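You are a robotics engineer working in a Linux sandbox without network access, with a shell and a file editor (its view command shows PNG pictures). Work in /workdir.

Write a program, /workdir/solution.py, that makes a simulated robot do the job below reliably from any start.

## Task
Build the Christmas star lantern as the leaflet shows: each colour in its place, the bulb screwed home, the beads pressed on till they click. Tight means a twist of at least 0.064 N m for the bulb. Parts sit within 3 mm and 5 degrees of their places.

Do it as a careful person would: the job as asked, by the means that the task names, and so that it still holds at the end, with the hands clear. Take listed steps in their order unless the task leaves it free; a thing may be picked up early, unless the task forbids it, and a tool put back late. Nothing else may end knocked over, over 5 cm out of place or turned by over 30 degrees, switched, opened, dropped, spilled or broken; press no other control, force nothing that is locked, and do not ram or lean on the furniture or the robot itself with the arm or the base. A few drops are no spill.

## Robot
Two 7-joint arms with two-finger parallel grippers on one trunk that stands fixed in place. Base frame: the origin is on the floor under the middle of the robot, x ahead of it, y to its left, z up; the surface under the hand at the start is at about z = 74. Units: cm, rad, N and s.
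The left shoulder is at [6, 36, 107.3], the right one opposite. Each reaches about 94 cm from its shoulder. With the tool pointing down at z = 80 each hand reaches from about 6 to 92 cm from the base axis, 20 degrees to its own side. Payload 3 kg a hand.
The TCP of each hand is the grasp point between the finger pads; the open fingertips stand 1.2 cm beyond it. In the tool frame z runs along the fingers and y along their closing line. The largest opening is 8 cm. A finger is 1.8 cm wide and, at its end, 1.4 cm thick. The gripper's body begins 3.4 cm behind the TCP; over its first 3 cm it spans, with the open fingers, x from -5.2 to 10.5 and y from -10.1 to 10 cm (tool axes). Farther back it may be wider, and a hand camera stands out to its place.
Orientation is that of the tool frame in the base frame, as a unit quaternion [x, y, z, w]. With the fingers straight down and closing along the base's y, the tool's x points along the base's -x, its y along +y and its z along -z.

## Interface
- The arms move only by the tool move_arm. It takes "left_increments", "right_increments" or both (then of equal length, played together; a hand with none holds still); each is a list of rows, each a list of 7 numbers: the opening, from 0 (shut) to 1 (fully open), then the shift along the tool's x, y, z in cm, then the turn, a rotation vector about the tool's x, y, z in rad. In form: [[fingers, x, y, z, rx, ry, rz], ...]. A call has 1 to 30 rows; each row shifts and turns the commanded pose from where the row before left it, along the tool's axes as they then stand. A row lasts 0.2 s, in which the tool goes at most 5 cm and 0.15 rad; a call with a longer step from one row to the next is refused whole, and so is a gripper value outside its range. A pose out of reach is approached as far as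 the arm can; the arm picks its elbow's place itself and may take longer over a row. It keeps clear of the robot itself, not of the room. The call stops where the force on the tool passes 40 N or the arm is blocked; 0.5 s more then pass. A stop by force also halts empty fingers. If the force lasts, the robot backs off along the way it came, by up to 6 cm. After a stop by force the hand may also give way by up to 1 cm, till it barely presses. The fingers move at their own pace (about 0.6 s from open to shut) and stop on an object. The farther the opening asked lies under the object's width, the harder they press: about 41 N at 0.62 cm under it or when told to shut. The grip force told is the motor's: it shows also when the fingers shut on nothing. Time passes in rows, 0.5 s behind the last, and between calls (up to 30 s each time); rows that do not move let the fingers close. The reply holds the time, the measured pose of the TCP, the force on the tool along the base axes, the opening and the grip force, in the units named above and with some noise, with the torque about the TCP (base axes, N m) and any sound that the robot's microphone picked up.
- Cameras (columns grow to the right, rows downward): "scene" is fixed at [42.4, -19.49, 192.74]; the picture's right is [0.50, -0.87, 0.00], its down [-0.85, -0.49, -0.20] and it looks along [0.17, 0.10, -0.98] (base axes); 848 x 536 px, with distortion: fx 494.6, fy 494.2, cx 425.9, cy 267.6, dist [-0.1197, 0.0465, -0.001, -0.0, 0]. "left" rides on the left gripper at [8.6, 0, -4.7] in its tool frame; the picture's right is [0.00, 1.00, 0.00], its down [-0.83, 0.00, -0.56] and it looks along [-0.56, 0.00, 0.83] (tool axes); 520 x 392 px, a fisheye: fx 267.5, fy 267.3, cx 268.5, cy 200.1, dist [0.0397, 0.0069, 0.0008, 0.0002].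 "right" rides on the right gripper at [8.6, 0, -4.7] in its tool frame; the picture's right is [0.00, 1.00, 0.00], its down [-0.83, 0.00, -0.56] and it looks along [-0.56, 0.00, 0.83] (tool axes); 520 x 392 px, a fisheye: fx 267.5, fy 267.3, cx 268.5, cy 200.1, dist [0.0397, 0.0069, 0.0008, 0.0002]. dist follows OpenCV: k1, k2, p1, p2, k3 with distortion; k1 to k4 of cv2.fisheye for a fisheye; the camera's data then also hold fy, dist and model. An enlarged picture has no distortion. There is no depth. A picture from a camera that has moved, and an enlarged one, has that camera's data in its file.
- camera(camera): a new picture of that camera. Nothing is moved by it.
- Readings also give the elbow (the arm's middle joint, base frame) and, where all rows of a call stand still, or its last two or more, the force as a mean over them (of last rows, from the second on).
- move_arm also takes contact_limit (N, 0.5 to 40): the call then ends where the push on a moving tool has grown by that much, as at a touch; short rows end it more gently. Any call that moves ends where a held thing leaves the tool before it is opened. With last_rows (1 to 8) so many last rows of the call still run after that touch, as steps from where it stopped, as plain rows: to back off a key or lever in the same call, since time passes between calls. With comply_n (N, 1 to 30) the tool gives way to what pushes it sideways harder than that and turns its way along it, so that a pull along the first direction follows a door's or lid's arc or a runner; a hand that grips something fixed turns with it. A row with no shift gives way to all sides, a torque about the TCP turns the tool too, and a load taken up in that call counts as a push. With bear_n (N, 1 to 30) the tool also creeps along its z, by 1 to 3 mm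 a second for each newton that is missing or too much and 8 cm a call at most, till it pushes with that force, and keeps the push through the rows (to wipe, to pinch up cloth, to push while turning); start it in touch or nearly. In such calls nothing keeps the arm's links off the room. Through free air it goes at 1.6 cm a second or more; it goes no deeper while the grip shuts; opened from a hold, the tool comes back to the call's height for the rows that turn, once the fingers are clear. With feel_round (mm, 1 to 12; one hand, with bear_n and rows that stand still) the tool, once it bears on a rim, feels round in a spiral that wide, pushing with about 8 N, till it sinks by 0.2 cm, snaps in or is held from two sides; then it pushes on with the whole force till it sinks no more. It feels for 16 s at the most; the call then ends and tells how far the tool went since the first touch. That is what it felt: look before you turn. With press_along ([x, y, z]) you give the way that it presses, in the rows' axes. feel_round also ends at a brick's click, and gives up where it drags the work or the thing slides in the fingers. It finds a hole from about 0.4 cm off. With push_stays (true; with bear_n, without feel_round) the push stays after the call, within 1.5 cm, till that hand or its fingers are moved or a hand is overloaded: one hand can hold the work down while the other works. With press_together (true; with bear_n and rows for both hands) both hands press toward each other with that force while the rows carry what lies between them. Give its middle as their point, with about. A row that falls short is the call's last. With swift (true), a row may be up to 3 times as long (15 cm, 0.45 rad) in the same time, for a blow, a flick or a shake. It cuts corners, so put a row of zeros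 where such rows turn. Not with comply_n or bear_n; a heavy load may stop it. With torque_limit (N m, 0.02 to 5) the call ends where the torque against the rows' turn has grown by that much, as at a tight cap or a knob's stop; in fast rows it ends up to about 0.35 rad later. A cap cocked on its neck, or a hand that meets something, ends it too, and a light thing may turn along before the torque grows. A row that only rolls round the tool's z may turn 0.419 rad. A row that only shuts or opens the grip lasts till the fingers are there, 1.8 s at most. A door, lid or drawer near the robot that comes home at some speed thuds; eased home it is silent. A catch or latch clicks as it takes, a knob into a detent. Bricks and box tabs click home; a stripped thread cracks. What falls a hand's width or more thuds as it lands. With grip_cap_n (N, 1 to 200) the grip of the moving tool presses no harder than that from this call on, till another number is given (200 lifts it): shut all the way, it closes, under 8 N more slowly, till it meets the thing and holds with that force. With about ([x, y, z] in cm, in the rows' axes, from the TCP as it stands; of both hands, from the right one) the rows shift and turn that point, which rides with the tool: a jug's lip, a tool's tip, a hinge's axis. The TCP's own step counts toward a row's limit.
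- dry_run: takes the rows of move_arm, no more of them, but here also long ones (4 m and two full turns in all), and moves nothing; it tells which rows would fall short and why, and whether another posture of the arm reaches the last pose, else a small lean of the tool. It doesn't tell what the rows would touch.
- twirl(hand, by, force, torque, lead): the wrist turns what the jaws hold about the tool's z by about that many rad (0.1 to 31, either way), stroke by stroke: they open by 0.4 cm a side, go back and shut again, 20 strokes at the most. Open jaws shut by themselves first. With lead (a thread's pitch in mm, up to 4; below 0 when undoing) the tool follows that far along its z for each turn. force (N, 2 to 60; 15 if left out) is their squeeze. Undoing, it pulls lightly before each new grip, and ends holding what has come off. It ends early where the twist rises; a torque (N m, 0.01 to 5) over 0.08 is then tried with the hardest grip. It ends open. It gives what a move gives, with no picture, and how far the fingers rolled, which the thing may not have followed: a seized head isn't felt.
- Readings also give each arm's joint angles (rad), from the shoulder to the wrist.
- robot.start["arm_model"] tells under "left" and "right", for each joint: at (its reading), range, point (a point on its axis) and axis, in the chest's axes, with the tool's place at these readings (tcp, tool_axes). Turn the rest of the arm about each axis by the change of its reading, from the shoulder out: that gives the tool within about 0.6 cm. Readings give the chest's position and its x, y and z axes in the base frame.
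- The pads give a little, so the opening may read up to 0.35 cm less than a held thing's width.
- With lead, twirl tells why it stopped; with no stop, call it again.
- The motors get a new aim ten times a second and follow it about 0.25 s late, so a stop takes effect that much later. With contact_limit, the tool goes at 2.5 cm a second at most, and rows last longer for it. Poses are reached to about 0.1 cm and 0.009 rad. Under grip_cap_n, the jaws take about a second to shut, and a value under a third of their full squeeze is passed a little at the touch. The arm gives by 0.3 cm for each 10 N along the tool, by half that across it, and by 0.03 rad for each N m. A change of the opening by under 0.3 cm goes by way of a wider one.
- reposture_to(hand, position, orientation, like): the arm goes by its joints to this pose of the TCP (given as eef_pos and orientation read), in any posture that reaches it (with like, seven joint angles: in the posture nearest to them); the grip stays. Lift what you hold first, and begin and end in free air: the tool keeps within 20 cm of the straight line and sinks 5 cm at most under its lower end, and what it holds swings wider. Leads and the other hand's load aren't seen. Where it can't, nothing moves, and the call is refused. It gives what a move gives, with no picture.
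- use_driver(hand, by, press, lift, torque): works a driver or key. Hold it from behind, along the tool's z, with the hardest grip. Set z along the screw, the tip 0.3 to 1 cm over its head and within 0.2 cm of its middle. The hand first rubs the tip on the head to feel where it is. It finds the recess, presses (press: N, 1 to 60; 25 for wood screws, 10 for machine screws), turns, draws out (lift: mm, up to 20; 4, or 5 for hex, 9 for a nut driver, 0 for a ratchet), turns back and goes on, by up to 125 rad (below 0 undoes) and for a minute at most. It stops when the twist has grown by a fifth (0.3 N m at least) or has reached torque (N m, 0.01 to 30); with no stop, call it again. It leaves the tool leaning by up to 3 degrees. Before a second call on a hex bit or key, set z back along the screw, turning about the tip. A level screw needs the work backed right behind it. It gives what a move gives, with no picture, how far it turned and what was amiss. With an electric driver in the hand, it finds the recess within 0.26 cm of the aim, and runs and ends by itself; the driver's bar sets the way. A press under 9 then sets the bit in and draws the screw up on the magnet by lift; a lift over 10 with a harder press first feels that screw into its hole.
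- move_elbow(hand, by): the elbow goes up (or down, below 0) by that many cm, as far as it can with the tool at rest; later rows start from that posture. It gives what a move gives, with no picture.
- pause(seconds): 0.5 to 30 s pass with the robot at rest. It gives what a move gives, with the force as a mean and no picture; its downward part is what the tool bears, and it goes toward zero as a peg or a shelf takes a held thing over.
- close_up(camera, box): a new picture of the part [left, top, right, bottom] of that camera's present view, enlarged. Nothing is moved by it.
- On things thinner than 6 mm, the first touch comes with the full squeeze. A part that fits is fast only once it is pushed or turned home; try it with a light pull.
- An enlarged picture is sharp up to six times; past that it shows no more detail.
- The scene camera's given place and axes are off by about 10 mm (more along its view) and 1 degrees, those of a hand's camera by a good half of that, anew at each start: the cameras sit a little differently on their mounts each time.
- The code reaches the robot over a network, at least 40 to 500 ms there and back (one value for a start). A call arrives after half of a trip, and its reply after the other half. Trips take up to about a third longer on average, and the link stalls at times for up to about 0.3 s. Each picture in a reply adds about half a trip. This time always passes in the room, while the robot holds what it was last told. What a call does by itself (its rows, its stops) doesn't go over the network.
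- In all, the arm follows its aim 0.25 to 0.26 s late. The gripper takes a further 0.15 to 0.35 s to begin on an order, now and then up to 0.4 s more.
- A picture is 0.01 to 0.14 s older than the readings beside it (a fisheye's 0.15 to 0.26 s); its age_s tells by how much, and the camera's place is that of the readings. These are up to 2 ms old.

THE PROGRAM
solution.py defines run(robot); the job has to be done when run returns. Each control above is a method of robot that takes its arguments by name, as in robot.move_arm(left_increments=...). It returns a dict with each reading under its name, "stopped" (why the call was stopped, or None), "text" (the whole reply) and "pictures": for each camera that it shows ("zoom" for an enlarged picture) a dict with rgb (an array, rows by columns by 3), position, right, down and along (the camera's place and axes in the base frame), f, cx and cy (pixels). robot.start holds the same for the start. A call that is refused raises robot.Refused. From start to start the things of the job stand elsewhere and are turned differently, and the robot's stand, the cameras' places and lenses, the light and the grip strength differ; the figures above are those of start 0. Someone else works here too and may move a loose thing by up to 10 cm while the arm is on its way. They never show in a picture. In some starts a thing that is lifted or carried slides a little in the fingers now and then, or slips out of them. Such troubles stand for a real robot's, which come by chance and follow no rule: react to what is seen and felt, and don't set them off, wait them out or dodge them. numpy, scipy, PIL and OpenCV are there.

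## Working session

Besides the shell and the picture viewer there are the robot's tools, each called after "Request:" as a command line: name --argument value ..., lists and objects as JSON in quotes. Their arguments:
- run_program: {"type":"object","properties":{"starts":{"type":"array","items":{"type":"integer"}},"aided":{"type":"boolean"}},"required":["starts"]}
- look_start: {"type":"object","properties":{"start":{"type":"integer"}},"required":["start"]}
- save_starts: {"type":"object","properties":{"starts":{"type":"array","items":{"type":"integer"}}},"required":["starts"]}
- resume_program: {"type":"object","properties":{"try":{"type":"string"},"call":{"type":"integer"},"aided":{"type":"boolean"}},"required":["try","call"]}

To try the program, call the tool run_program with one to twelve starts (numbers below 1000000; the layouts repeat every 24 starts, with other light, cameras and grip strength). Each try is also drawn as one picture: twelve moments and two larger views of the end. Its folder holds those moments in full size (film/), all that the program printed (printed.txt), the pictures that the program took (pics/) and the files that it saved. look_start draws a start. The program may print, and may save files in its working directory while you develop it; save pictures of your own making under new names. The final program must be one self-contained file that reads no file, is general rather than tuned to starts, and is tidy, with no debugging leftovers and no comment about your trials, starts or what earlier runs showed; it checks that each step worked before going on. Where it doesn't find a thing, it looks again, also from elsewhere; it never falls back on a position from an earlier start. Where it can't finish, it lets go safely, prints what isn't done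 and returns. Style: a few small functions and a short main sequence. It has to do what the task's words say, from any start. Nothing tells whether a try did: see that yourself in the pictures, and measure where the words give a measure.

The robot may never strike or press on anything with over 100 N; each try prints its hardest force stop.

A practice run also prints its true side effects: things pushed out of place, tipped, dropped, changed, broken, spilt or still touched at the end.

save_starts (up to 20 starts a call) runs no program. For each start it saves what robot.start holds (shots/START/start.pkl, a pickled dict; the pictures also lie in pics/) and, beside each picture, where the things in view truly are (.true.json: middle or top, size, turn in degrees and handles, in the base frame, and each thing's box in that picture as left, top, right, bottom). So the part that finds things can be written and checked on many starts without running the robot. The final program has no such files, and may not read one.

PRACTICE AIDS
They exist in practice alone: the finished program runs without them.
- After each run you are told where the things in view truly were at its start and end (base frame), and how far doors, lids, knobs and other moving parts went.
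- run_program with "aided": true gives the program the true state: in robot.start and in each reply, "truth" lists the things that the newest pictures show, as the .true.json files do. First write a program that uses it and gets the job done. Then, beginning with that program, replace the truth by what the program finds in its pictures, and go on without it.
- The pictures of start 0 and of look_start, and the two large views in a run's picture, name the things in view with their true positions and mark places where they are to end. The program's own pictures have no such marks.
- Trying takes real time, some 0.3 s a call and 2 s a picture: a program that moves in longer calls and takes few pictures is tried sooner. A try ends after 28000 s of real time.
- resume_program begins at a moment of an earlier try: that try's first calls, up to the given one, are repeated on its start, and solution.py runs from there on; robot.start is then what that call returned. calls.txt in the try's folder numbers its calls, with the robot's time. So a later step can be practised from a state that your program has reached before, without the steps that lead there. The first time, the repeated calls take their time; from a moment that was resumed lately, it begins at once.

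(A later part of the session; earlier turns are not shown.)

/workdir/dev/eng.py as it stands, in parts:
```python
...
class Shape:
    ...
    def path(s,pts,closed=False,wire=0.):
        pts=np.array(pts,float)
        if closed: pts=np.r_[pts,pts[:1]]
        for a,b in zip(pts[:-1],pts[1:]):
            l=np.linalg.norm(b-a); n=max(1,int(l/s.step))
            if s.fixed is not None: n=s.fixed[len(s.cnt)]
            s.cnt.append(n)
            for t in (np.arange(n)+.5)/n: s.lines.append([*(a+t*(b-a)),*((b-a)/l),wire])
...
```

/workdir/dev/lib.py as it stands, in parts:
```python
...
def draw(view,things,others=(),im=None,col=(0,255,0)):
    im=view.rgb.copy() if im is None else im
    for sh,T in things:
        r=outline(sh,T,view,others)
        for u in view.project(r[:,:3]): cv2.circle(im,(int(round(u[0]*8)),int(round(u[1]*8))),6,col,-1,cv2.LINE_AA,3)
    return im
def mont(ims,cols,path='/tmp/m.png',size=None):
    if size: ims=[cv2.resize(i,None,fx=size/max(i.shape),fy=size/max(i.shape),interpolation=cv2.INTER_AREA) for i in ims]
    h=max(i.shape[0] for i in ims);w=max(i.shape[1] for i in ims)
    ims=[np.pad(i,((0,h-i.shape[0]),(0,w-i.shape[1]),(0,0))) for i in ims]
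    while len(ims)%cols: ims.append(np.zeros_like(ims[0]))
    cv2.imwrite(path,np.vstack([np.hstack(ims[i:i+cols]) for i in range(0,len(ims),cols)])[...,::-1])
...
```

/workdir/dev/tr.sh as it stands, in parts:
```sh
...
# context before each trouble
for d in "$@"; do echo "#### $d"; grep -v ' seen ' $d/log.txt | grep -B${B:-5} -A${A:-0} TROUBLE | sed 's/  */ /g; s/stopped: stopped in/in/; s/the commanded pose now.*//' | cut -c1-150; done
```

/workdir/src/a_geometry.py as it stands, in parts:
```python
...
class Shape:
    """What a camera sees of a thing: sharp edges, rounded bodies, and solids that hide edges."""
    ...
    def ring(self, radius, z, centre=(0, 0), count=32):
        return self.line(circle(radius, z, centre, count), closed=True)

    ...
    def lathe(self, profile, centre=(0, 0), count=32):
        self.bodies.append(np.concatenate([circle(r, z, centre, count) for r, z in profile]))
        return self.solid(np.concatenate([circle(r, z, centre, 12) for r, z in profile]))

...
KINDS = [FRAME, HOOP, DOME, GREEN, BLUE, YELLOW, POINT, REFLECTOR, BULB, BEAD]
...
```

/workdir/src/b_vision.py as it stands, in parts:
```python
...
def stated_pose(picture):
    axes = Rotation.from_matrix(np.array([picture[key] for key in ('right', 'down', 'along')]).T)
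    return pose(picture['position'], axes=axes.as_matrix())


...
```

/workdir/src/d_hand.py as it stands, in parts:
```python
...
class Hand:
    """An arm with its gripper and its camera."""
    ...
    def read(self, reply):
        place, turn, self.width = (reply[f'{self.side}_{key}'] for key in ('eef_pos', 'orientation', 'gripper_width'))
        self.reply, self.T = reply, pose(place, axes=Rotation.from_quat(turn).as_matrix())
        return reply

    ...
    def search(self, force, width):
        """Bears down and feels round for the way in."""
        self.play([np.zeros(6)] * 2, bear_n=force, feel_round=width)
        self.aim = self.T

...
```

```bash
cd /workdir && sed -n '/===== hoop/,$p' runs/011_start4/log.txt | grep -v ' seen ' | sed 's/  */ /g; s/stopped: stopped in/in/; s/the commanded pose now.*|/|/' | cut -c1-170 | head -56
```

```text
[39 93s] ===== hoop
[40 97s] move r [ 61.05 -43.26 104.3 0. 0. -0.13] err [ 0.066 -0.067 0.02 -0. -0.004 0.001] w 2.16
[42 97s] any#15 find hoop 0.99 at [ 66.95 -43.96 74.01] moved [-0.021 0.055 0.007 -0. -0. 0.115]
[43 104s] move r [ 68.19 -54.69 79.83 -0. -0. 0.12] err [-0.052 0.117 0.077 0.002 0. 0.003] w 4.56
[44 104s] fit#16 pick hoop 0.95 at [ 66.93 -43.96 74.02] moved [-0.024 0.004 0.013 0. 0. -0.001]
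[45 105s] move r [ 68.16 -54.69 76.69 0. 0. 0.11] err [0.005 0.134 0. 0.002 0. 0.002] w 4.56
[46 107s] feel r 5.0 False err [-0.019 -0.01 -0.02 0.002 0. 0.002] F [-0.3, 0.2, -0.5] w 4.56
[47 108s] grip r (0, 200) w 2.9 39.0 F [0.5, -0.6, -0.2]
[48 113s] move r [ 61.98 -27.12 80.54 -0. 0. -0.03] err [ 0.037 0.023 0.037 -0. -0.002 0.005] w 2.9
[49 113s] fit#17 inspect hoop 0.87 at [ 62.29 -16.31 79.19] moved [ 0.066 -0.006 0.033 0.002 -0. -0.005]
[49 113s] fit#18 check_frame frame 0.66 at [ 62.28 -16.35 73.98] moved [ 0.079 -0.02 -0.022 -0. 0. -0.007]
[50 114s] move r [ 61.96 -27.12 80.28 -0. 0. -0.03] err [ 0.055 -0.026 0.053 -0. -0.002 0.004] w 2.9
[51 116s] move r [ 61.96 -27.12 79.78 -0. 0. -0.03] err [ 0.006 0.015 -0.017 -0. -0.002 0.004] w 2.9
[51 116s] off [ 0.038 0.015 2.308 0. -0.002 -0.004]
[52 122s] ! move_arm in row 25 (right hand): the force on the tool changed by as much as was asked; | stopped in row 25 (right hand): the force on the tool changed by as 
[52 122s] feel r 5.0 True err [ 0.025 -0.036 -0.207 0.002 -0.002 -0. ] F [-0.5, -0.6, 0.5] w 2.9
[52 122s] off [-0.024 -0.038 0.087 -0.002 -0.002 0. ]
[53 123s] grip r (3.7399999999999998,) w 3.77 0.2 F [-0.2, 0.2, 0.9]
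[54 124s] move r [ 61.93 -27.15 82.1 -0.01 -0. -0.03] err [ 0.03 -0.001 -0.06 0. 0. 0. ] w 3.77
[55 124s] fit#19 check_frame frame 0.71 at [ 62.2 -16.3 73.97] moved [-0.085 0.051 -0.002 -0. -0. 0.004]
[55 124s] fit#20 verify hoop 0.90 at [ 62.21 -16.38 76.28] moved [ 0.016 -0.087 0.093 0.001 0. -0. ]
[55 124s] verify hoop 0.90 [ 0.016 -0.087 0.093 0.001 0. -0. ]
[55 124s] ===== bead
[56 128s] move r [ 39.45 -16.07 92.8 0. 0. 0.54] err [ 0.072 -0.305 -0.18 -0.001 0.004 0.001] w 3.77
[58 128s] any#21 find bead 0.66 at [ 44.52 -13.16 74. ] moved [ 0.121 0.038 -0. 0. -0. -0. ]
[59 134s] move r [ 44.52 -13.16 80.1 0. -0. 0.52] err [-0.099 -0.147 0.13 -0.004 -0.001 -0.002] w 3.29
[60 134s] fit#22 pick bead 0.62 at [ 44.52 -13.16 74.01] moved [ 0.003 -0.003 0.007 0. -0. 0. ]
[61 135s] move r [ 44.52 -13.16 77.51 0. -0. 0.52] err [-0.145 -0.101 0.057 -0.004 -0.001 -0.002] w 3.29
[62 137s] feel r 5.0 False err [-0.064 0.119 -0.093 -0.004 -0.001 -0.002] F [0.9, 0.4, -0.1] w 3.29
[63 138s] grip r (0, 200) w 1.53 39.1 F [0.0, -0.1, -0.4]
[64 143s] move r [ 73.56 -16.54 80.83 0. 0. 0.67] err [-0.099 -0.156 0.026 -0.001 0.002 0.002] w 1.53
[65 143s] fit#23 inspect bead 0.66 at [ 73.77 -16.51 79.05] moved [ 0.114 0.126 -0.096 0.024 -0.033 -0. ]
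[65 143s] fit#24 check_frame frame 0.71 at [ 62.18 -16.36 73.97] moved [-0.022 -0.06 -0. -0. -0. 0.001]
[66 144s] move r [ 73.49 -16.66 80.7 -0.02 0.03 0.68] err [-0.034 -0.026 -0.025 0.003 0.002 0.003] w 1.53
[67 146s] move r [ 73.49 -16.66 80.2 -0.02 0.03 0.68] err [-0.034 -0.062 0.045 0.003 0.002 0.003] w 1.53
[68 147s] move r [ 73.44 -16.64 80.23 -0.02 0.03 0.68] err [-0.056 -0.109 0.076 0.003 0.002 0.003] w 1.53
[69 148s] move r [ 73.4 -16.61 80.26 -0.02 0.03 0.68] err [-0.012 -0.055 -0.02 0.003 0.002 0.003] w 1.53
[69 148s] off [-0.044 0.013 1.504 -0.003 -0. -0.003]
[70 151s] ! move_arm in row 12 (right hand): the force on the tool changed by as much as was asked; | stopped in row 12 (right hand): the force on the tool changed by as 
[70 151s] feel r 5.0 True err [-0.102 -0.078 -0.894 0.004 -0. 0.003] F [0.8, 0.0, 0.8] w 1.53
[70 151s] off [ 0.077 0.056 0.854 -0.003 -0.002 -0.003]
[71 153s] ! move_arm in row 2 (right hand): it sank and bears again, or is held from two sides; the commanded pose is now the measured one | the right tool went since the
[71 153s] the right tool went since the first touch: [0.03, 0.01, -0.08]
chest position: [0.01, 0.01, 107.3]
chest axes: [[1.0, 0.0, 0.0], [0.0, 1.0, 0.0], [0.0, 0.0, 1.0]]
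heard: snap
stopped in row 2 (right hand): it sank and bears again, or is held from two sides; the commanded pose is now the measured one
[71 153s] off [ 0.039 0.076 0.074 -0.001 -0.002 -0.003]
[71 153s] off [ 0.039 0.076 0.074 -0.001 -0.002 -0.003]
[72 156s] feel r 25.0 False err [ 0.02 -0.014 -0.964 0.002 0.001 0.002] F [-8.4, -2.4, 19.3] w 1.53
[72 156s] off [ 0.059 0.069 0.064 -0.003 -0.002 -0.005]
[73 158s] grip r (2.5,) w 2.51 0.1 F [0.1, 0.0, 0.6]
[74 160s] move r [ 73.51 -16.58 82.38 -0.02 0.03 0.67] err [-0.004 -0.028 0.026 0.003 -0.001 0.002] w 2.51
[75 160s] fit#25 check_frame frame 0.63 at [ 62.1 -16.35 73.97] moved [-0.072 0.007 -0.002 0. 0. -0.003]
[75 160s] fit#26 verify bead 0.80 at [ 73.41 -16.64 77.2 ] moved [ 0. 0.02 0.148 0.008 -0.014 -0. ]
[75 160s] verify bead 0.80 [ 0. 0.02 0.148 0.008 -0.014 -0. ]
```

```bash
cd /workdir && grep ' seen ' runs/011_start10/log.txt | sed 's/seen.*bul:/bul:/' | cut -c1-150; sed -n '/\[5[6-9] /,/\[8[0-9] /p' runs/011_start10/log.txt | grep 'move ' | sed 's/  */ /g; s/err.*//' | head -14; python3 - <<'E'
import re,glob,numpy as np,collections
np.set_printoptions(precision=2,suppress=True,linewidth=200)
V=collections.defaultdict(list);S=collections.defaultdict(list)
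for f in sorted(glob.glob('/workdir/runs/011*/log.txt')):
    for l in open(f):
        m=re.search(r'(any|fit)#\d+ (\w+) ([a-z ]+) (\d\.\d\d) at.*moved \[(.*)\]',l)
        if m:
            k=(m[2],m[3].split()[-1]); S[k].append(float(m[4])); V[k].append(np.array(m[5].split(),float))
for k in sorted(S):
    v=np.array(V[k]); print(k,len(v),np.percentile(S[k],[0,10,50]),'mean',v.mean(0),'sd',v.std(0),'max',np.abs(v).max(0)[:3])
E
```

```text
[14 26s]   bul:(61 20 0.9) bea:(61 14 0.8),(87 5 0.8),(51 -15 0.8),(52 -19 0.8),(47 -32 0.5)
[25 78s]   bul:(61 20 0.9) bea:(61 14 0.8),(87 5 0.8),(51 -15 0.8),(52 -19 0.8),(47 -32 0.5)
[41 111s]   bul:(61 20 0.9) bea:(61 14 0.8),(87 5 0.8),(51 -15 0.8),(52 -19 0.8),(47 -32 0.5)
[61 155s]   bul:(61 20 0.9) bea:(61 14 0.8),(87 5 0.8),(51 -15 0.8),(52 -19 0.8),(47 -32 0.5)
[71 187s]   bul:(60 19 0.7) bea:(61 13 0.8),(51 -15 0.8),(52 -19 0.8),(47 -32 0.5)
[91 226s]   bul:(60 19 0.7) bea:(52 -19 0.8),(51 -16 0.8),(47 -32 0.6)
[111 265s]   bul:(60 19 0.7) bea:(52 -19 0.8),(47 -32 0.7)
[128 299s]   bul:(60 19 0.7) bea:(47 -32 0.7)
[57 146s] move r [ 67.55 -26.11 82.15 0. 0. 0.01] 
[59 151s] move r [ 44. -56. 107.96 0. 0. -0.48] 
[60 155s] move l [74.33 10.31 92.76 0. 0. -0.36] 
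[64 168s] move l [87.38 5.43 80.06 -0.28 -0.75 -3.5 ] 
[66 170s] move l [87.58 5.64 77.48 -0.28 -0.75 -3.5 ] 
[69 182s] move l [ 36. 50. 107.96 0. 0. 0.44] 
[70 187s] move r [56.93 9.6 92.76 0. 0. 0.73] 
[73 194s] move r [61.41 13.46 80.06 0. -0. 1.57] 
[75 196s] move r [61.34 13.39 77.47 0. -0. 1.57] 
[78 204s] move r [71.09 -4.36 80.61 -0. 0.01 0.7 ] 
[80 206s] move r [70.9 -4.51 80.53 -0.02 0.03 0.7 ] 
('calibrate', 'frame') 64 [0.38 0.44 0.8 ] mean [ 0.12  0.13 -0.07 -0.    0.    0.14] sd [0.38 0.5  0.38 0.   0.   0.36] max [1.62 1.34 1.59]
('check_frame', 'frame') 108 [0.4  0.66 0.72] mean [-0.01  0.   -0.    0.    0.    0.  ] sd [0.05 0.05 0.01 0.   0.   0.  ] max [0.15 0.29 0.04]
('find', 'bead') 20 [0.66 0.66 0.68] mean [ 0.06  0.08 -0.    0.    0.    0.  ] sd [0.07 0.07 0.   0.   0.   0.  ] max [0.17 0.2  0.  ]
('find', 'dome') 8 [0.86 0.87 0.89] mean [0.9 0.1 0.  0.  0.  0.3] sd [0.51 0.56 0.01 0.   0.   0.45] max [1.5  1.21 0.02]
('find', 'hoop') 4 [0.98 0.98 0.99] mean [-0.04  0.01  0.    0.    0.    0.43] sd [0.03 0.1  0.01 0.   0.   0.38] max [0.08 0.14 0.01]
('find', 'pane') 23 [0.78 0.8  0.83] mean [ 0.22  0.12  0.    0.    0.   -0.11] sd [0.45 0.54 0.01 0.   0.   1.63] max [1.29 1.95 0.03]
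('find', 'point') 12 [0.85 0.85 0.88] mean [ 0.49  0.04  0.    0.    0.   -0.28] sd [0.16 0.25 0.   0.   0.   1.81] max [0.7  0.44 0.01]
('inspect', 'bead') 18 [0.52 0.62 0.68] mean [ 0.13  0.08 -0.09  0.01 -0.01  0.  ] sd [0.1  0.12 0.03 0.01 0.01 0.  ] max [0.3  0.29 0.18]
('inspect', 'dome') 8 [0.84 0.85 0.88] mean [-0.    0.04  0.01  0.    0.   -0.01] sd [0.04 0.04 0.03 0.   0.   0.02] max [0.06 0.11 0.08]
('inspect', 'hoop') 4 [0.85 0.85 0.86] mean [-0.01 -0.01  0.03  0.   -0.    0.  ] sd [0.06 0.05 0.04 0.   0.   0.  ] max [0.11 0.09 0.09]
('inspect', 'pane') 22 [0.74 0.77 0.81] mean [ 0.01 -0.02  0.03  0.   -0.    0.  ] sd [0.05 0.07 0.03 0.01 0.01 0.03] max [0.12 0.22 0.08]
('inspect', 'point') 11 [0.75 0.78 0.83] mean [-0.01  0.02  0.02 -0.   -0.    0.01] sd [0.08 0.07 0.03 0.01 0.01 0.01] max [0.15 0.14 0.07]
('pick', 'bead') 20 [0.02 0.58 0.6 ] mean [0.01 0.02 0.01 0.   0.   0.  ] sd [0.05 0.12 0.01 0.   0.   0.  ] max [0.2  0.5  0.02]
('pick', 'dome') 8 [0.82 0.83 0.87] mean [-0.01  0.   -0.    0.    0.    0.  ] sd [0.02 0.03 0.01 0.   0.   0.  ] max [0.04 0.07 0.01]
('pick', 'hoop') 4 [0.93 0.93 0.94] mean [-0.01  0.03  0.02  0.    0.   -0.  ] sd [0.01 0.04 0.01 0.   0.   0.  ] max [0.02 0.09 0.04]
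('pick', 'pane') 23 [0.75 0.75 0.82] mean [-0.01  0.    0.    0.    0.    0.  ] sd [0.07 0.05 0.01 0.   0.   0.  ] max [0.17 0.12 0.01]
('pick', 'point') 12 [0.81 0.84 0.85] mean [-0.  0.  0.  0.  0. -0.] sd [0.04 0.03 0.01 0.   0.   0.  ] max [0.09 0.08 0.01]
('verify', 'bead') 17 [0.73 0.74 0.79] mean [ 0.02  0.01  0.12  0.01 -0.01  0.  ] sd [0.03 0.02 0.02 0.01 0.01 0.  ] max [0.07 0.04 0.16]
('verify', 'dome') 8 [0.81 0.82 0.83] mean [ 0.01  0.01 -0.02 -0.    0.   -0.  ] sd [0.03 0.06 0.01 0.   0.   0.  ] max [0.07 0.1  0.04]
('verify', 'hoop') 4 [0.9  0.9  0.91] mean [ 0.02 -0.04  0.06  0.   -0.    0.  ] sd [0.05 0.04 0.02 0.   0.   0.  ] max [0.08 0.09 0.09]
('verify', 'pane') 14 [0.34 0.72 0.79] mean [-0.01 -0.01  0.01 -0.    0.    0.  ] sd [0.05 0.09 0.05 0.01 0.01 0.01] max [0.1  0.2  0.16]
('verify', 'point') 11 [0.79 0.8  0.82] mean [-0.03  0.01  0.01  0.   -0.   -0.  ] sd [0.05 0.02 0.03 0.01 0.01 0.01] max [0.09 0.04 0.05]
```

View /workdir/runs/011_start10/film.png

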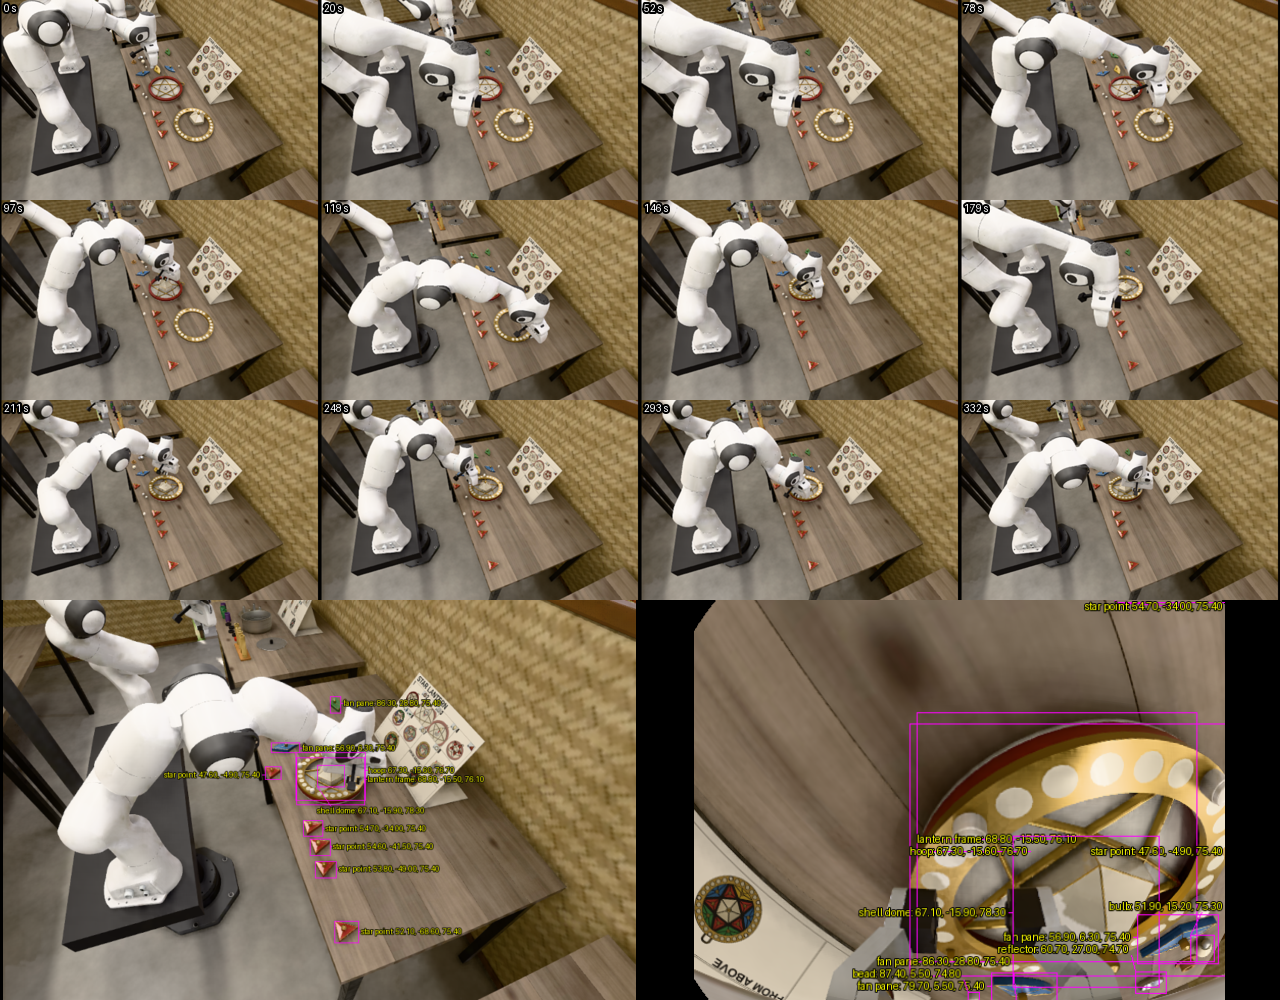

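```bash
cd /workdir/runs && ls 011_start10/pics | grep png | tr '\n' ' ' | cut -c150-600; ls 011_start10/film; python3 - <<'E'
exec(open('/workdir/dev/lib.py').read())
P=lambda f:cv2.imread(glob.glob(f)[0])[...,::-1]
mont([P(f'011_start10/pics/0{n}_*.png') for n in (71,72,74,79)]+[P('011_start10/fit022.jpg'),P('011_start0/fit043.jpg'),P('011_start4/fit023.jpg'),P('011_start4/fit022.jpg')],4,size=420)
E
```

```text
28_zoom.png 031_zoom.png 034_right.png 035_zoom.png 038_zoom.png 044_zoom.png 052_zoom.png 055_right.png 056_zoom.png 059_zoom.png 065_zoom.png 076_zoom.png 080_left.png 081_zoom.png 085_zoom.png 092_right.png 093_zoom.png 096_zoom.png 102_zoom.png 113_zoom.png 116_right.png 117_zoom.png 119_zoom.png 125_zoom.png 137_zoom.png 139_right.png 140_zoom.png 142_zoom.png 148_zoom.png 156_zoom.png 158_right.png 159_zoom.png 161_zoom.png 167_zoom.png 175_
00_0s.png
01_20s.png
02_52s.png
03_78s.png
04_97s.png
05_119s.png
06_146s.png
07_179s.png
08_211s.png
09_248s.png
10_293s.png
11_332s.pngTraceback (most recent call last):
  File "<stdin>", line 3, in <module>
  File "<stdin>", line 2, in <lambda>
IndexError: list index out of range
```

View /tmp/m.png

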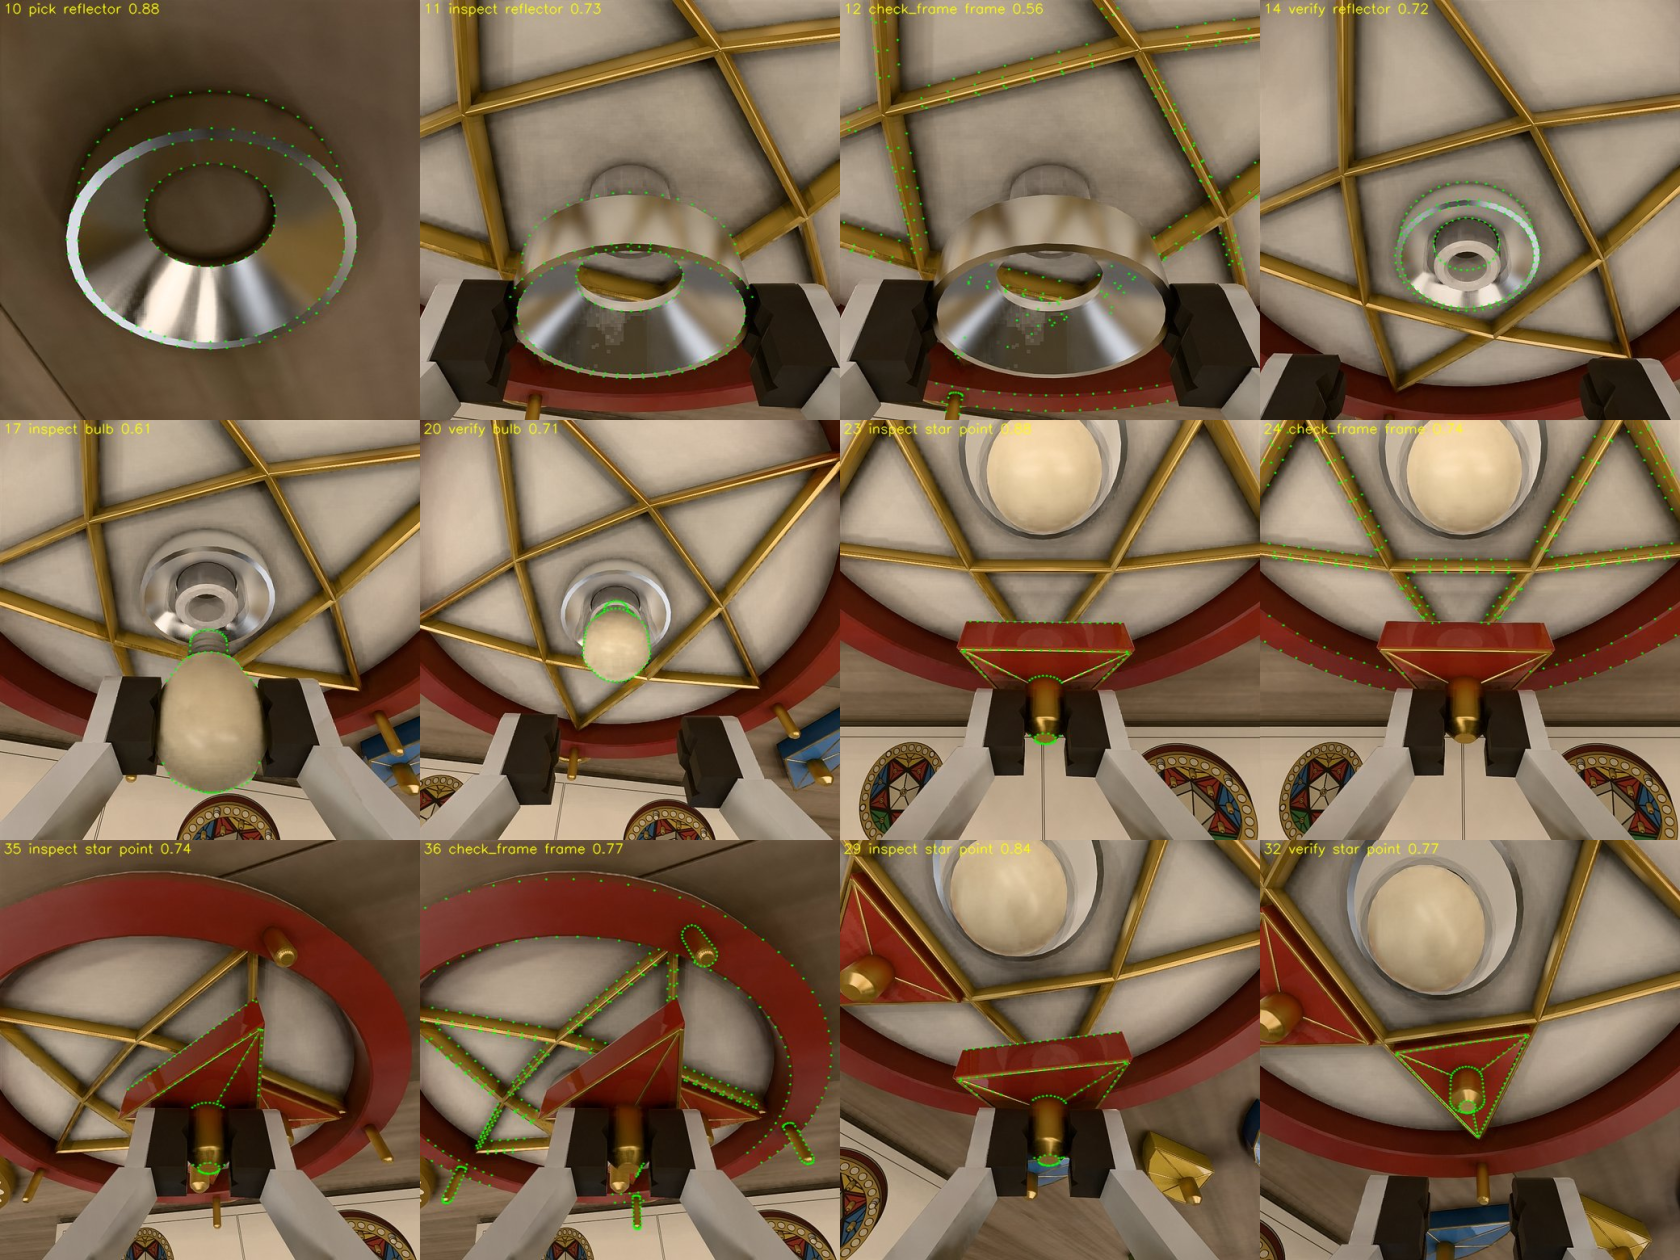

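```bash
cd /workdir && cat >> dev/lib.py <<'E'
if os.path.exists('/tmp/m.png'): os.remove('/tmp/m.png')
KN={k.name:k for k in KINDS}
class Run:
    def __init__(s,d):
        s.d=d=glob.glob(f'/workdir/runs/{d}')[0]; x=pickle.load(open(d+'/fits.pkl','rb')); s.fits=x['fits']; s.states=x['states']
        calls=[int(l.split()[0]) for l in open(d+'/calls.txt') if l.split()[-1] in('camera','close_up')]
        files=sorted((f for f in glob.glob(d+'/pics/*.png') if not os.path.basename(f).startswith('000')),key=lambda f:int(os.path.basename(f).split('_')[0]))
        s.files=dict(zip(calls,files))
    def rgb(s,call): return cv2.imread(s.files[call])[...,::-1].copy()
    def fit(s,n): return next(f for f in s.fits if f.get('n')==n)
    def jpg(s,n): return cv2.imread(f'{s.d}/fit{n:03d}.jpg')[...,::-1].copy()
    def view(s,f):
        h=Hand.__new__(Hand); h.width=f['width']; h.mount=f['mount']; pic=dict(f['pic'],rgb=s.rgb(f['call'])); h.camera=inv(f['tool'])@stated_pose(pic)
        return h.view(pic)
    def others(s,f): return [(KN[n].shape,T) for n,T in f['others']]
E
python3 - <<'E'
exec(open('/workdir/dev/lib.py').read())
r=Run('011_start10')
mont([r.rgb(n) for n in (71,72,74,79)]+[r.jpg(22),Run('011_start0').jpg(43),Run('011_start4').jpg(23),Run('011_start4').jpg(22)],4,size=400)
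E
```

```text
(no output)
```

View /tmp/m.png

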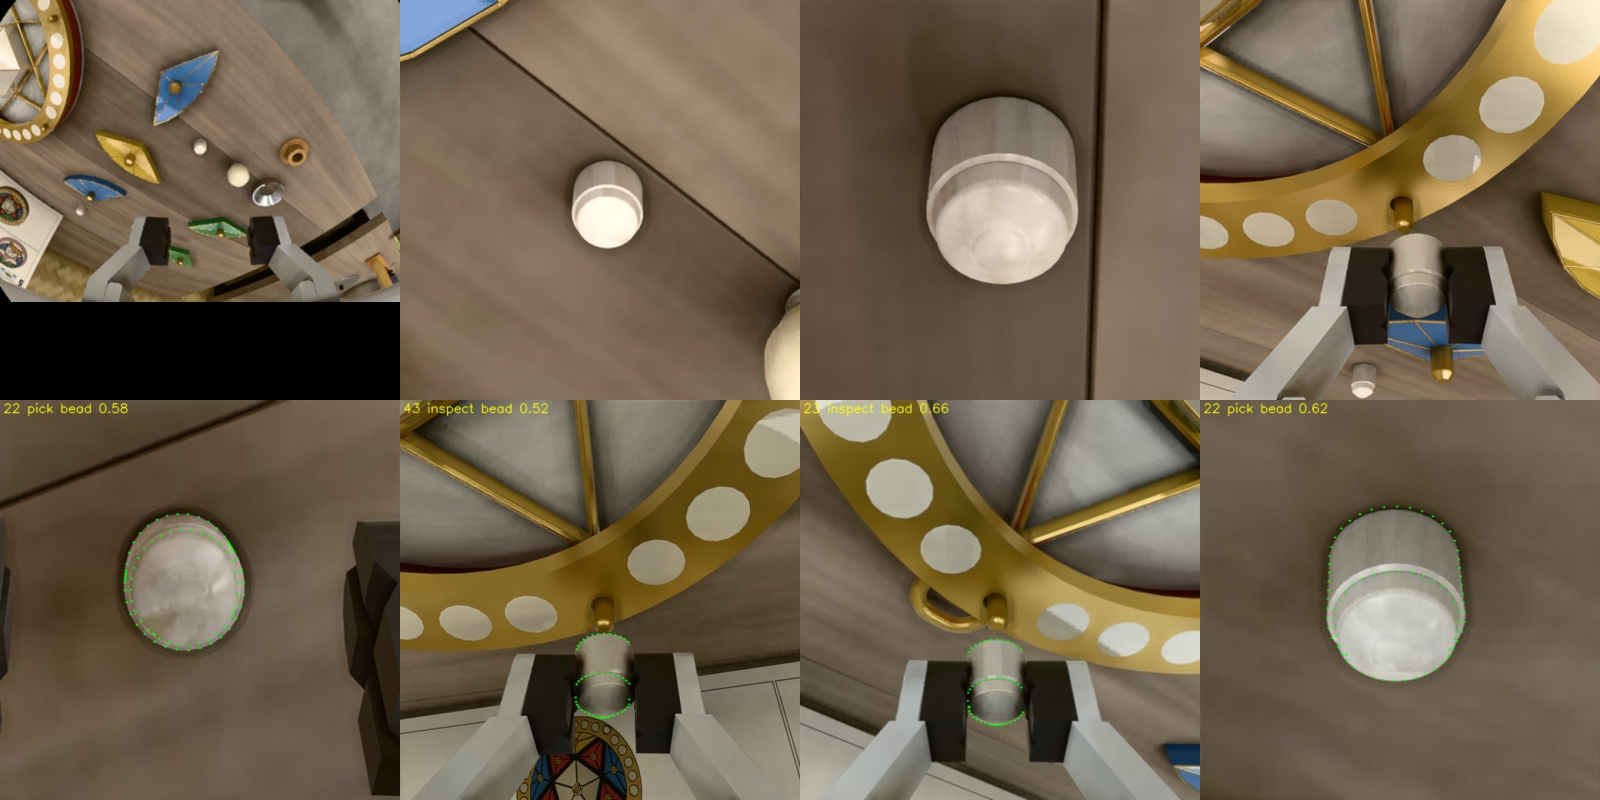

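```bash
cd /workdir && grep -v ' seen ' runs/011_start1/log.txt | grep -B19 'verify blue fan pane 0.34 \[' | sed 's/  */ /g; s/stopped: stopped in/in/; s/the commanded pose now.*//' | grep -v chest | cut -c1-160; echo; grep -h -c "since the first touch:" runs/011*/log.txt | tr '\n' ' '; for f in runs/011_start{1,2,22,23}/log.txt; do awk '/=====/{k=$4" "$5} /  off/{o[++n]=$0} /verify [a-z]/&&!/fit#/{if(n)print k, o[1], "->", o[2]; n=0}' $f | sed 's/\[[0-9]* [0-9]*s\]//g; s/off//g; s/  */ /g' | awk '$0~/-> .*/' | cut -c1-130; done | awk 'length>20' | head -34
```

```text
[118 264s] move r [ 61.42 -14.29 79.83 0. 0.01 1.75] err [ 0.036 0.194 -0.474 -0.003 -0.001 0.001] w 1.2
[119 265s] move r [ 61.56 -14.24 79.49 0. 0.01 1.75] err [ 0.111 0.223 -0.526 -0.003 -0.001 0.001] w 1.2
[120 266s] move r [ 61.61 -14.17 79.36 0. 0.01 1.75] err [ 0.044 0.14 -0.463 -0.003 -0.001 0.001] w 1.2
[121 267s] move r [ 61.57 -14.21 79.36 0. 0.01 1.75] err [-0.073 0.136 -0.449 -0.003 -0.001 0.001] w 1.2
[121 267s] off [ 0.123 -0.044 1.865 0.003 -0.002 -0.001]
[122 268s] ! move_arm in row 5 (right hand): the force on the tool changed by as much as was asked; 
[122 268s] feel r 5.0 True err [-0.091 0.154 -2.169 -0.003 -0.001 0.001] F [-1.3, -0.6, 1.0] w 1.2
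[122 268s] off [ 0.136 -0.038 1.605 0.003 -0.002 -0.001]
[123 277s] ! move_arm in row 2 (right hand): it sank and bears again, or is held from two sides; the commanded pose is now the measured one | the right tool wen
[123 277s] 4, -2.967]
the right tool went since the first touch: [0.05, -0.05, -1.0]
stopped in row 2 (right hand): it sank and bears again, or is held from two sides; the commanded pose is now the measured one
[123 277s] off [ 0.027 -0.128 0.575 -0.01 -0.007 0.03 ]
[124 278s] grip r (2.18,) w 2.19 0.1 F [0.1, 0.0, -0.8]
[125 279s] move r [ 61.51 -14.25 83.02 0.01 -0. 1.78] err [ 0.144 0.092 -0.012 -0.002 0.001 0.003] w 2.19
[126 279s] fit#40 check_frame frame 0.40 at [ 63.91 -21.18 73.97] moved [-0.131 0.295 0.013 0. -0. 0.008]
[126 279s] fit#41 verify blue fan pane 0.34 at [ 61.29 -13.82 74.75] moved [ 0.068 -0.202 0.156 -0.042 -0.004 0.042]
[126 279s] verify blue fan pane 0.34 [ 0.068 -0.202 0.156 -0.042 -0.004 0.042]

4 4 2 4 0 1 0 4 star point [-0.027 0.032 1.77 -0. -0.002 -0.003] -> [-0.129 -0.013 -0.01 -0. -0.002 -0.005]
star point [-0.03 0.049 1.832 -0.004 -0. -0.001] -> [ 0.026 0.07 -0.028 -0.002 0.001 -0.001]
star point [-0.031 -0.026 1.824 -0.004 0.002 -0.006] -> [-0.018 0.022 0.014 -0.007 0.001 -0.006]
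green fan [ 0.008 -0.008 2.047 0.002 -0.002 0. ] -> [-0.048 0.114 0.057 0.002 -0.002 0. ]
blue fan [ 0.123 -0.044 1.865 0.003 -0.002 -0.001] -> [ 0.136 -0.038 1.605 0.003 -0.002 -0.001]
yellow fan [ 0.015 -0.013 1.925 -0.004 -0.002 0.002] -> [-0.046 -0.018 0.034 0.001 -0.002 0.002]
blue fan [ 0.009 -0.089 1.785 -0.001 0.004 -0. ] -> [-0.038 0.145 -0.055 -0.001 0.002 -0. ]
dome [-0.069 -0.01 1.528 0.003 -0.001 0.003] -> [-0.02 -0.049 0.718 0.003 -0.001 0.003]
star point [-0.043 0.029 1.806 0.003 0.002 0.003] -> [-0.023 0.002 0.015 0.004 -0.005 0.001]
star point [-0.032 -0.023 1.915 -0.001 -0.005 -0.001] -> [-0.065 -0.059 0.065 -0.002 -0.002 -0.001]
green fan [ 0.035 0.019 1.878 0.002 -0.001 -0.005] -> [ 0.034 0.047 0.018 -0.001 -0. -0.005]
blue fan [ 0.007 0.045 1.832 -0. -0.002 0.006] -> [ 0.009 -0.105 0.052 -0.002 -0.003 0.006]
yellow fan [ 0.017 -0.02 1.984 -0. -0.005 -0.001] -> [-0.056 0.036 0.044 -0.005 -0.005 -0.001]
blue fan [-0.026 -0.033 1.819 -0.001 -0.006 0.005] -> [ 0.022 0.009 0.029 -0.003 -0.006 0.005]
dome [ 0.009 -0.022 1.584 -0. -0.001 -0. ] -> [ 0.024 -0.049 0.044 -0.004 0.002 -0. ]
star point [-0.026 0.001 1.718 -0.005 -0.005 0.003] -> [ 0.04 -0.008 0.048 -0.001 0. -0.002]
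star point [ 0.009 0.001 1.739 -0.002 -0.002 0.001] -> [-0.027 -0.022 0.089 -0.002 -0.005 0.002]
star point [0.018 0.027 1.763 0.001 0.004 0.002] -> [-0.051 0.019 0.063 -0.003 0.006 0.001]
green fan [ 0.002 -0.043 1.98 -0.006 0.002 -0. ] -> [ 0.069 -0.054 1.5 -0.006 0.002 -0. ]
yellow fan [-0.016 0.033 1.84 0.001 0.006 -0.002] -> [-0.051 0.023 0.05 0.005 0.004 -0.002]
blue fan [ 0.042 0.062 1.873 0.005 0.003 -0.004] -> [ 0.003 0.052 0.053 0.01 0.001 -0.004]
dome [ 0.032 -0.084 1.52 -0.002 -0.004 -0.005] -> [ 0.019 0.007 0.03 -0.001 -0.003 -0.005]
star point [ 0.009 0.048 1.8 -0.003 -0.001 0.001] -> [-0.041 -0.026 0.07 -0.002 -0.003 0.001]
star point [ 0.002 0.009 1.772 0. -0.002 0.002] -> [ 0.044 0.001 0.022 -0.003 0.001 0.001]
star point [ 0.004 -0.02 1.755 -0.001 -0.003 -0.001] -> [ 0.02 -0.021 -0.025 0.003 -0.002 -0.002]
green fan [ 0.027 0.002 1.987 0.001 0.001 -0.004] -> [ 0.051 0.061 0.037 0.001 0.001 -0.004]
blue fan [-0.017 -0.045 2.038 -0.005 0.002 -0.005] -> [ 0.099 -0.103 0.018 -0.005 0.002 -0.005]
yellow fan [-0.038 -0.002 1.887 -0.004 0.003 0. ] -> [-0.011 -0.044 0.077 -0.004 0.003 0. ]
dome [ 0.048 0.002 1.57 -0.004 0.002 -0.008] -> [-0.005 0.055 -0.02 -0.003 0.003 -0.008]
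```

```bash
cd /workdir && cat > /tmp/t5.py <<'E'
exec(open('/workdir/dev/lib.py').read())
S=[]
for d in('011_start0','011_start4','011_start12','011_start10'):
    r=Run(d); lvl=list(r.states.values())[0]['table'][0]
    for who,n in(('pick',2),('find',1),('inspect',2)):
        for f in [f for f in r.fits if f.get('name')=='bead' and f['who']==who and f['score']>.56][:n]:
            T=f['T'].copy() if who!='inspect' else f['guess'].copy()
            if who!='inspect': T[2,3]=lvl
            S.append((r.view(f),T,who))
def shape(p):
    r1,h1,r2,h2,r3,h3,r4,h4=p
    return Shape(.12).lathe([(r1,0),(r1,h1)]).ring(r1,h1).lathe([(r2,h1),(r2,h2),(r3,h3),(r4,h4)])
def total(p,upd=False):
    sh=shape(p); o=[]
    for i,(v,T,who) in enumerate(S):
        T2,s=fit(sh,T,v,np.array([.03,.03,.002,0,0,0]),rounds=1 if not upd else 3); o.append(s)
        if upd: S[i]=(v,T2,who)
    return np.mean(o)
p=np.array([.8,1.15,.72,1.42,.62,1.62,.33,1.75]); print(len(S),total(p,True))
for step in(.06,.04,.02,.01):
    best=total(p,True)
    for i in range(8):
        for sg in(1,-1):
            while True:
                q=p.copy();q[i]+=sg*step*(.5 if i in(0,2) else 1);t=total(q)
                if t>best+1e-3: p,best=q,t
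                else: break
    print(p,best,flush=True)
total(p,True)
mont([draw(v,[(shape(p),T)])[130:390,130:390] if w=='find' else cv2.resize(draw(v,[(shape(p),T)])[100:420,100:420],(260,260)) for v,T,w in S[:12]],6)
E
time python3 /tmp/t5.py
```

```text
20 0.5113084626513766
[0.8  1.15 0.72 1.36 0.56 1.62 0.39 1.75] 0.5494203666210813
[0.8  1.07 0.72 1.32 0.52 1.62 0.39 1.75] 0.5837619678132547
[0.81 1.05 0.72 1.32 0.5  1.62 0.37 1.75] 0.6415746150818489
[0.81  1.05  0.725 1.32  0.48  1.62  0.35  1.75 ] 0.6617909899618046
real	0m52.834s
user	1m30.664s
sys	0m0.516s
```

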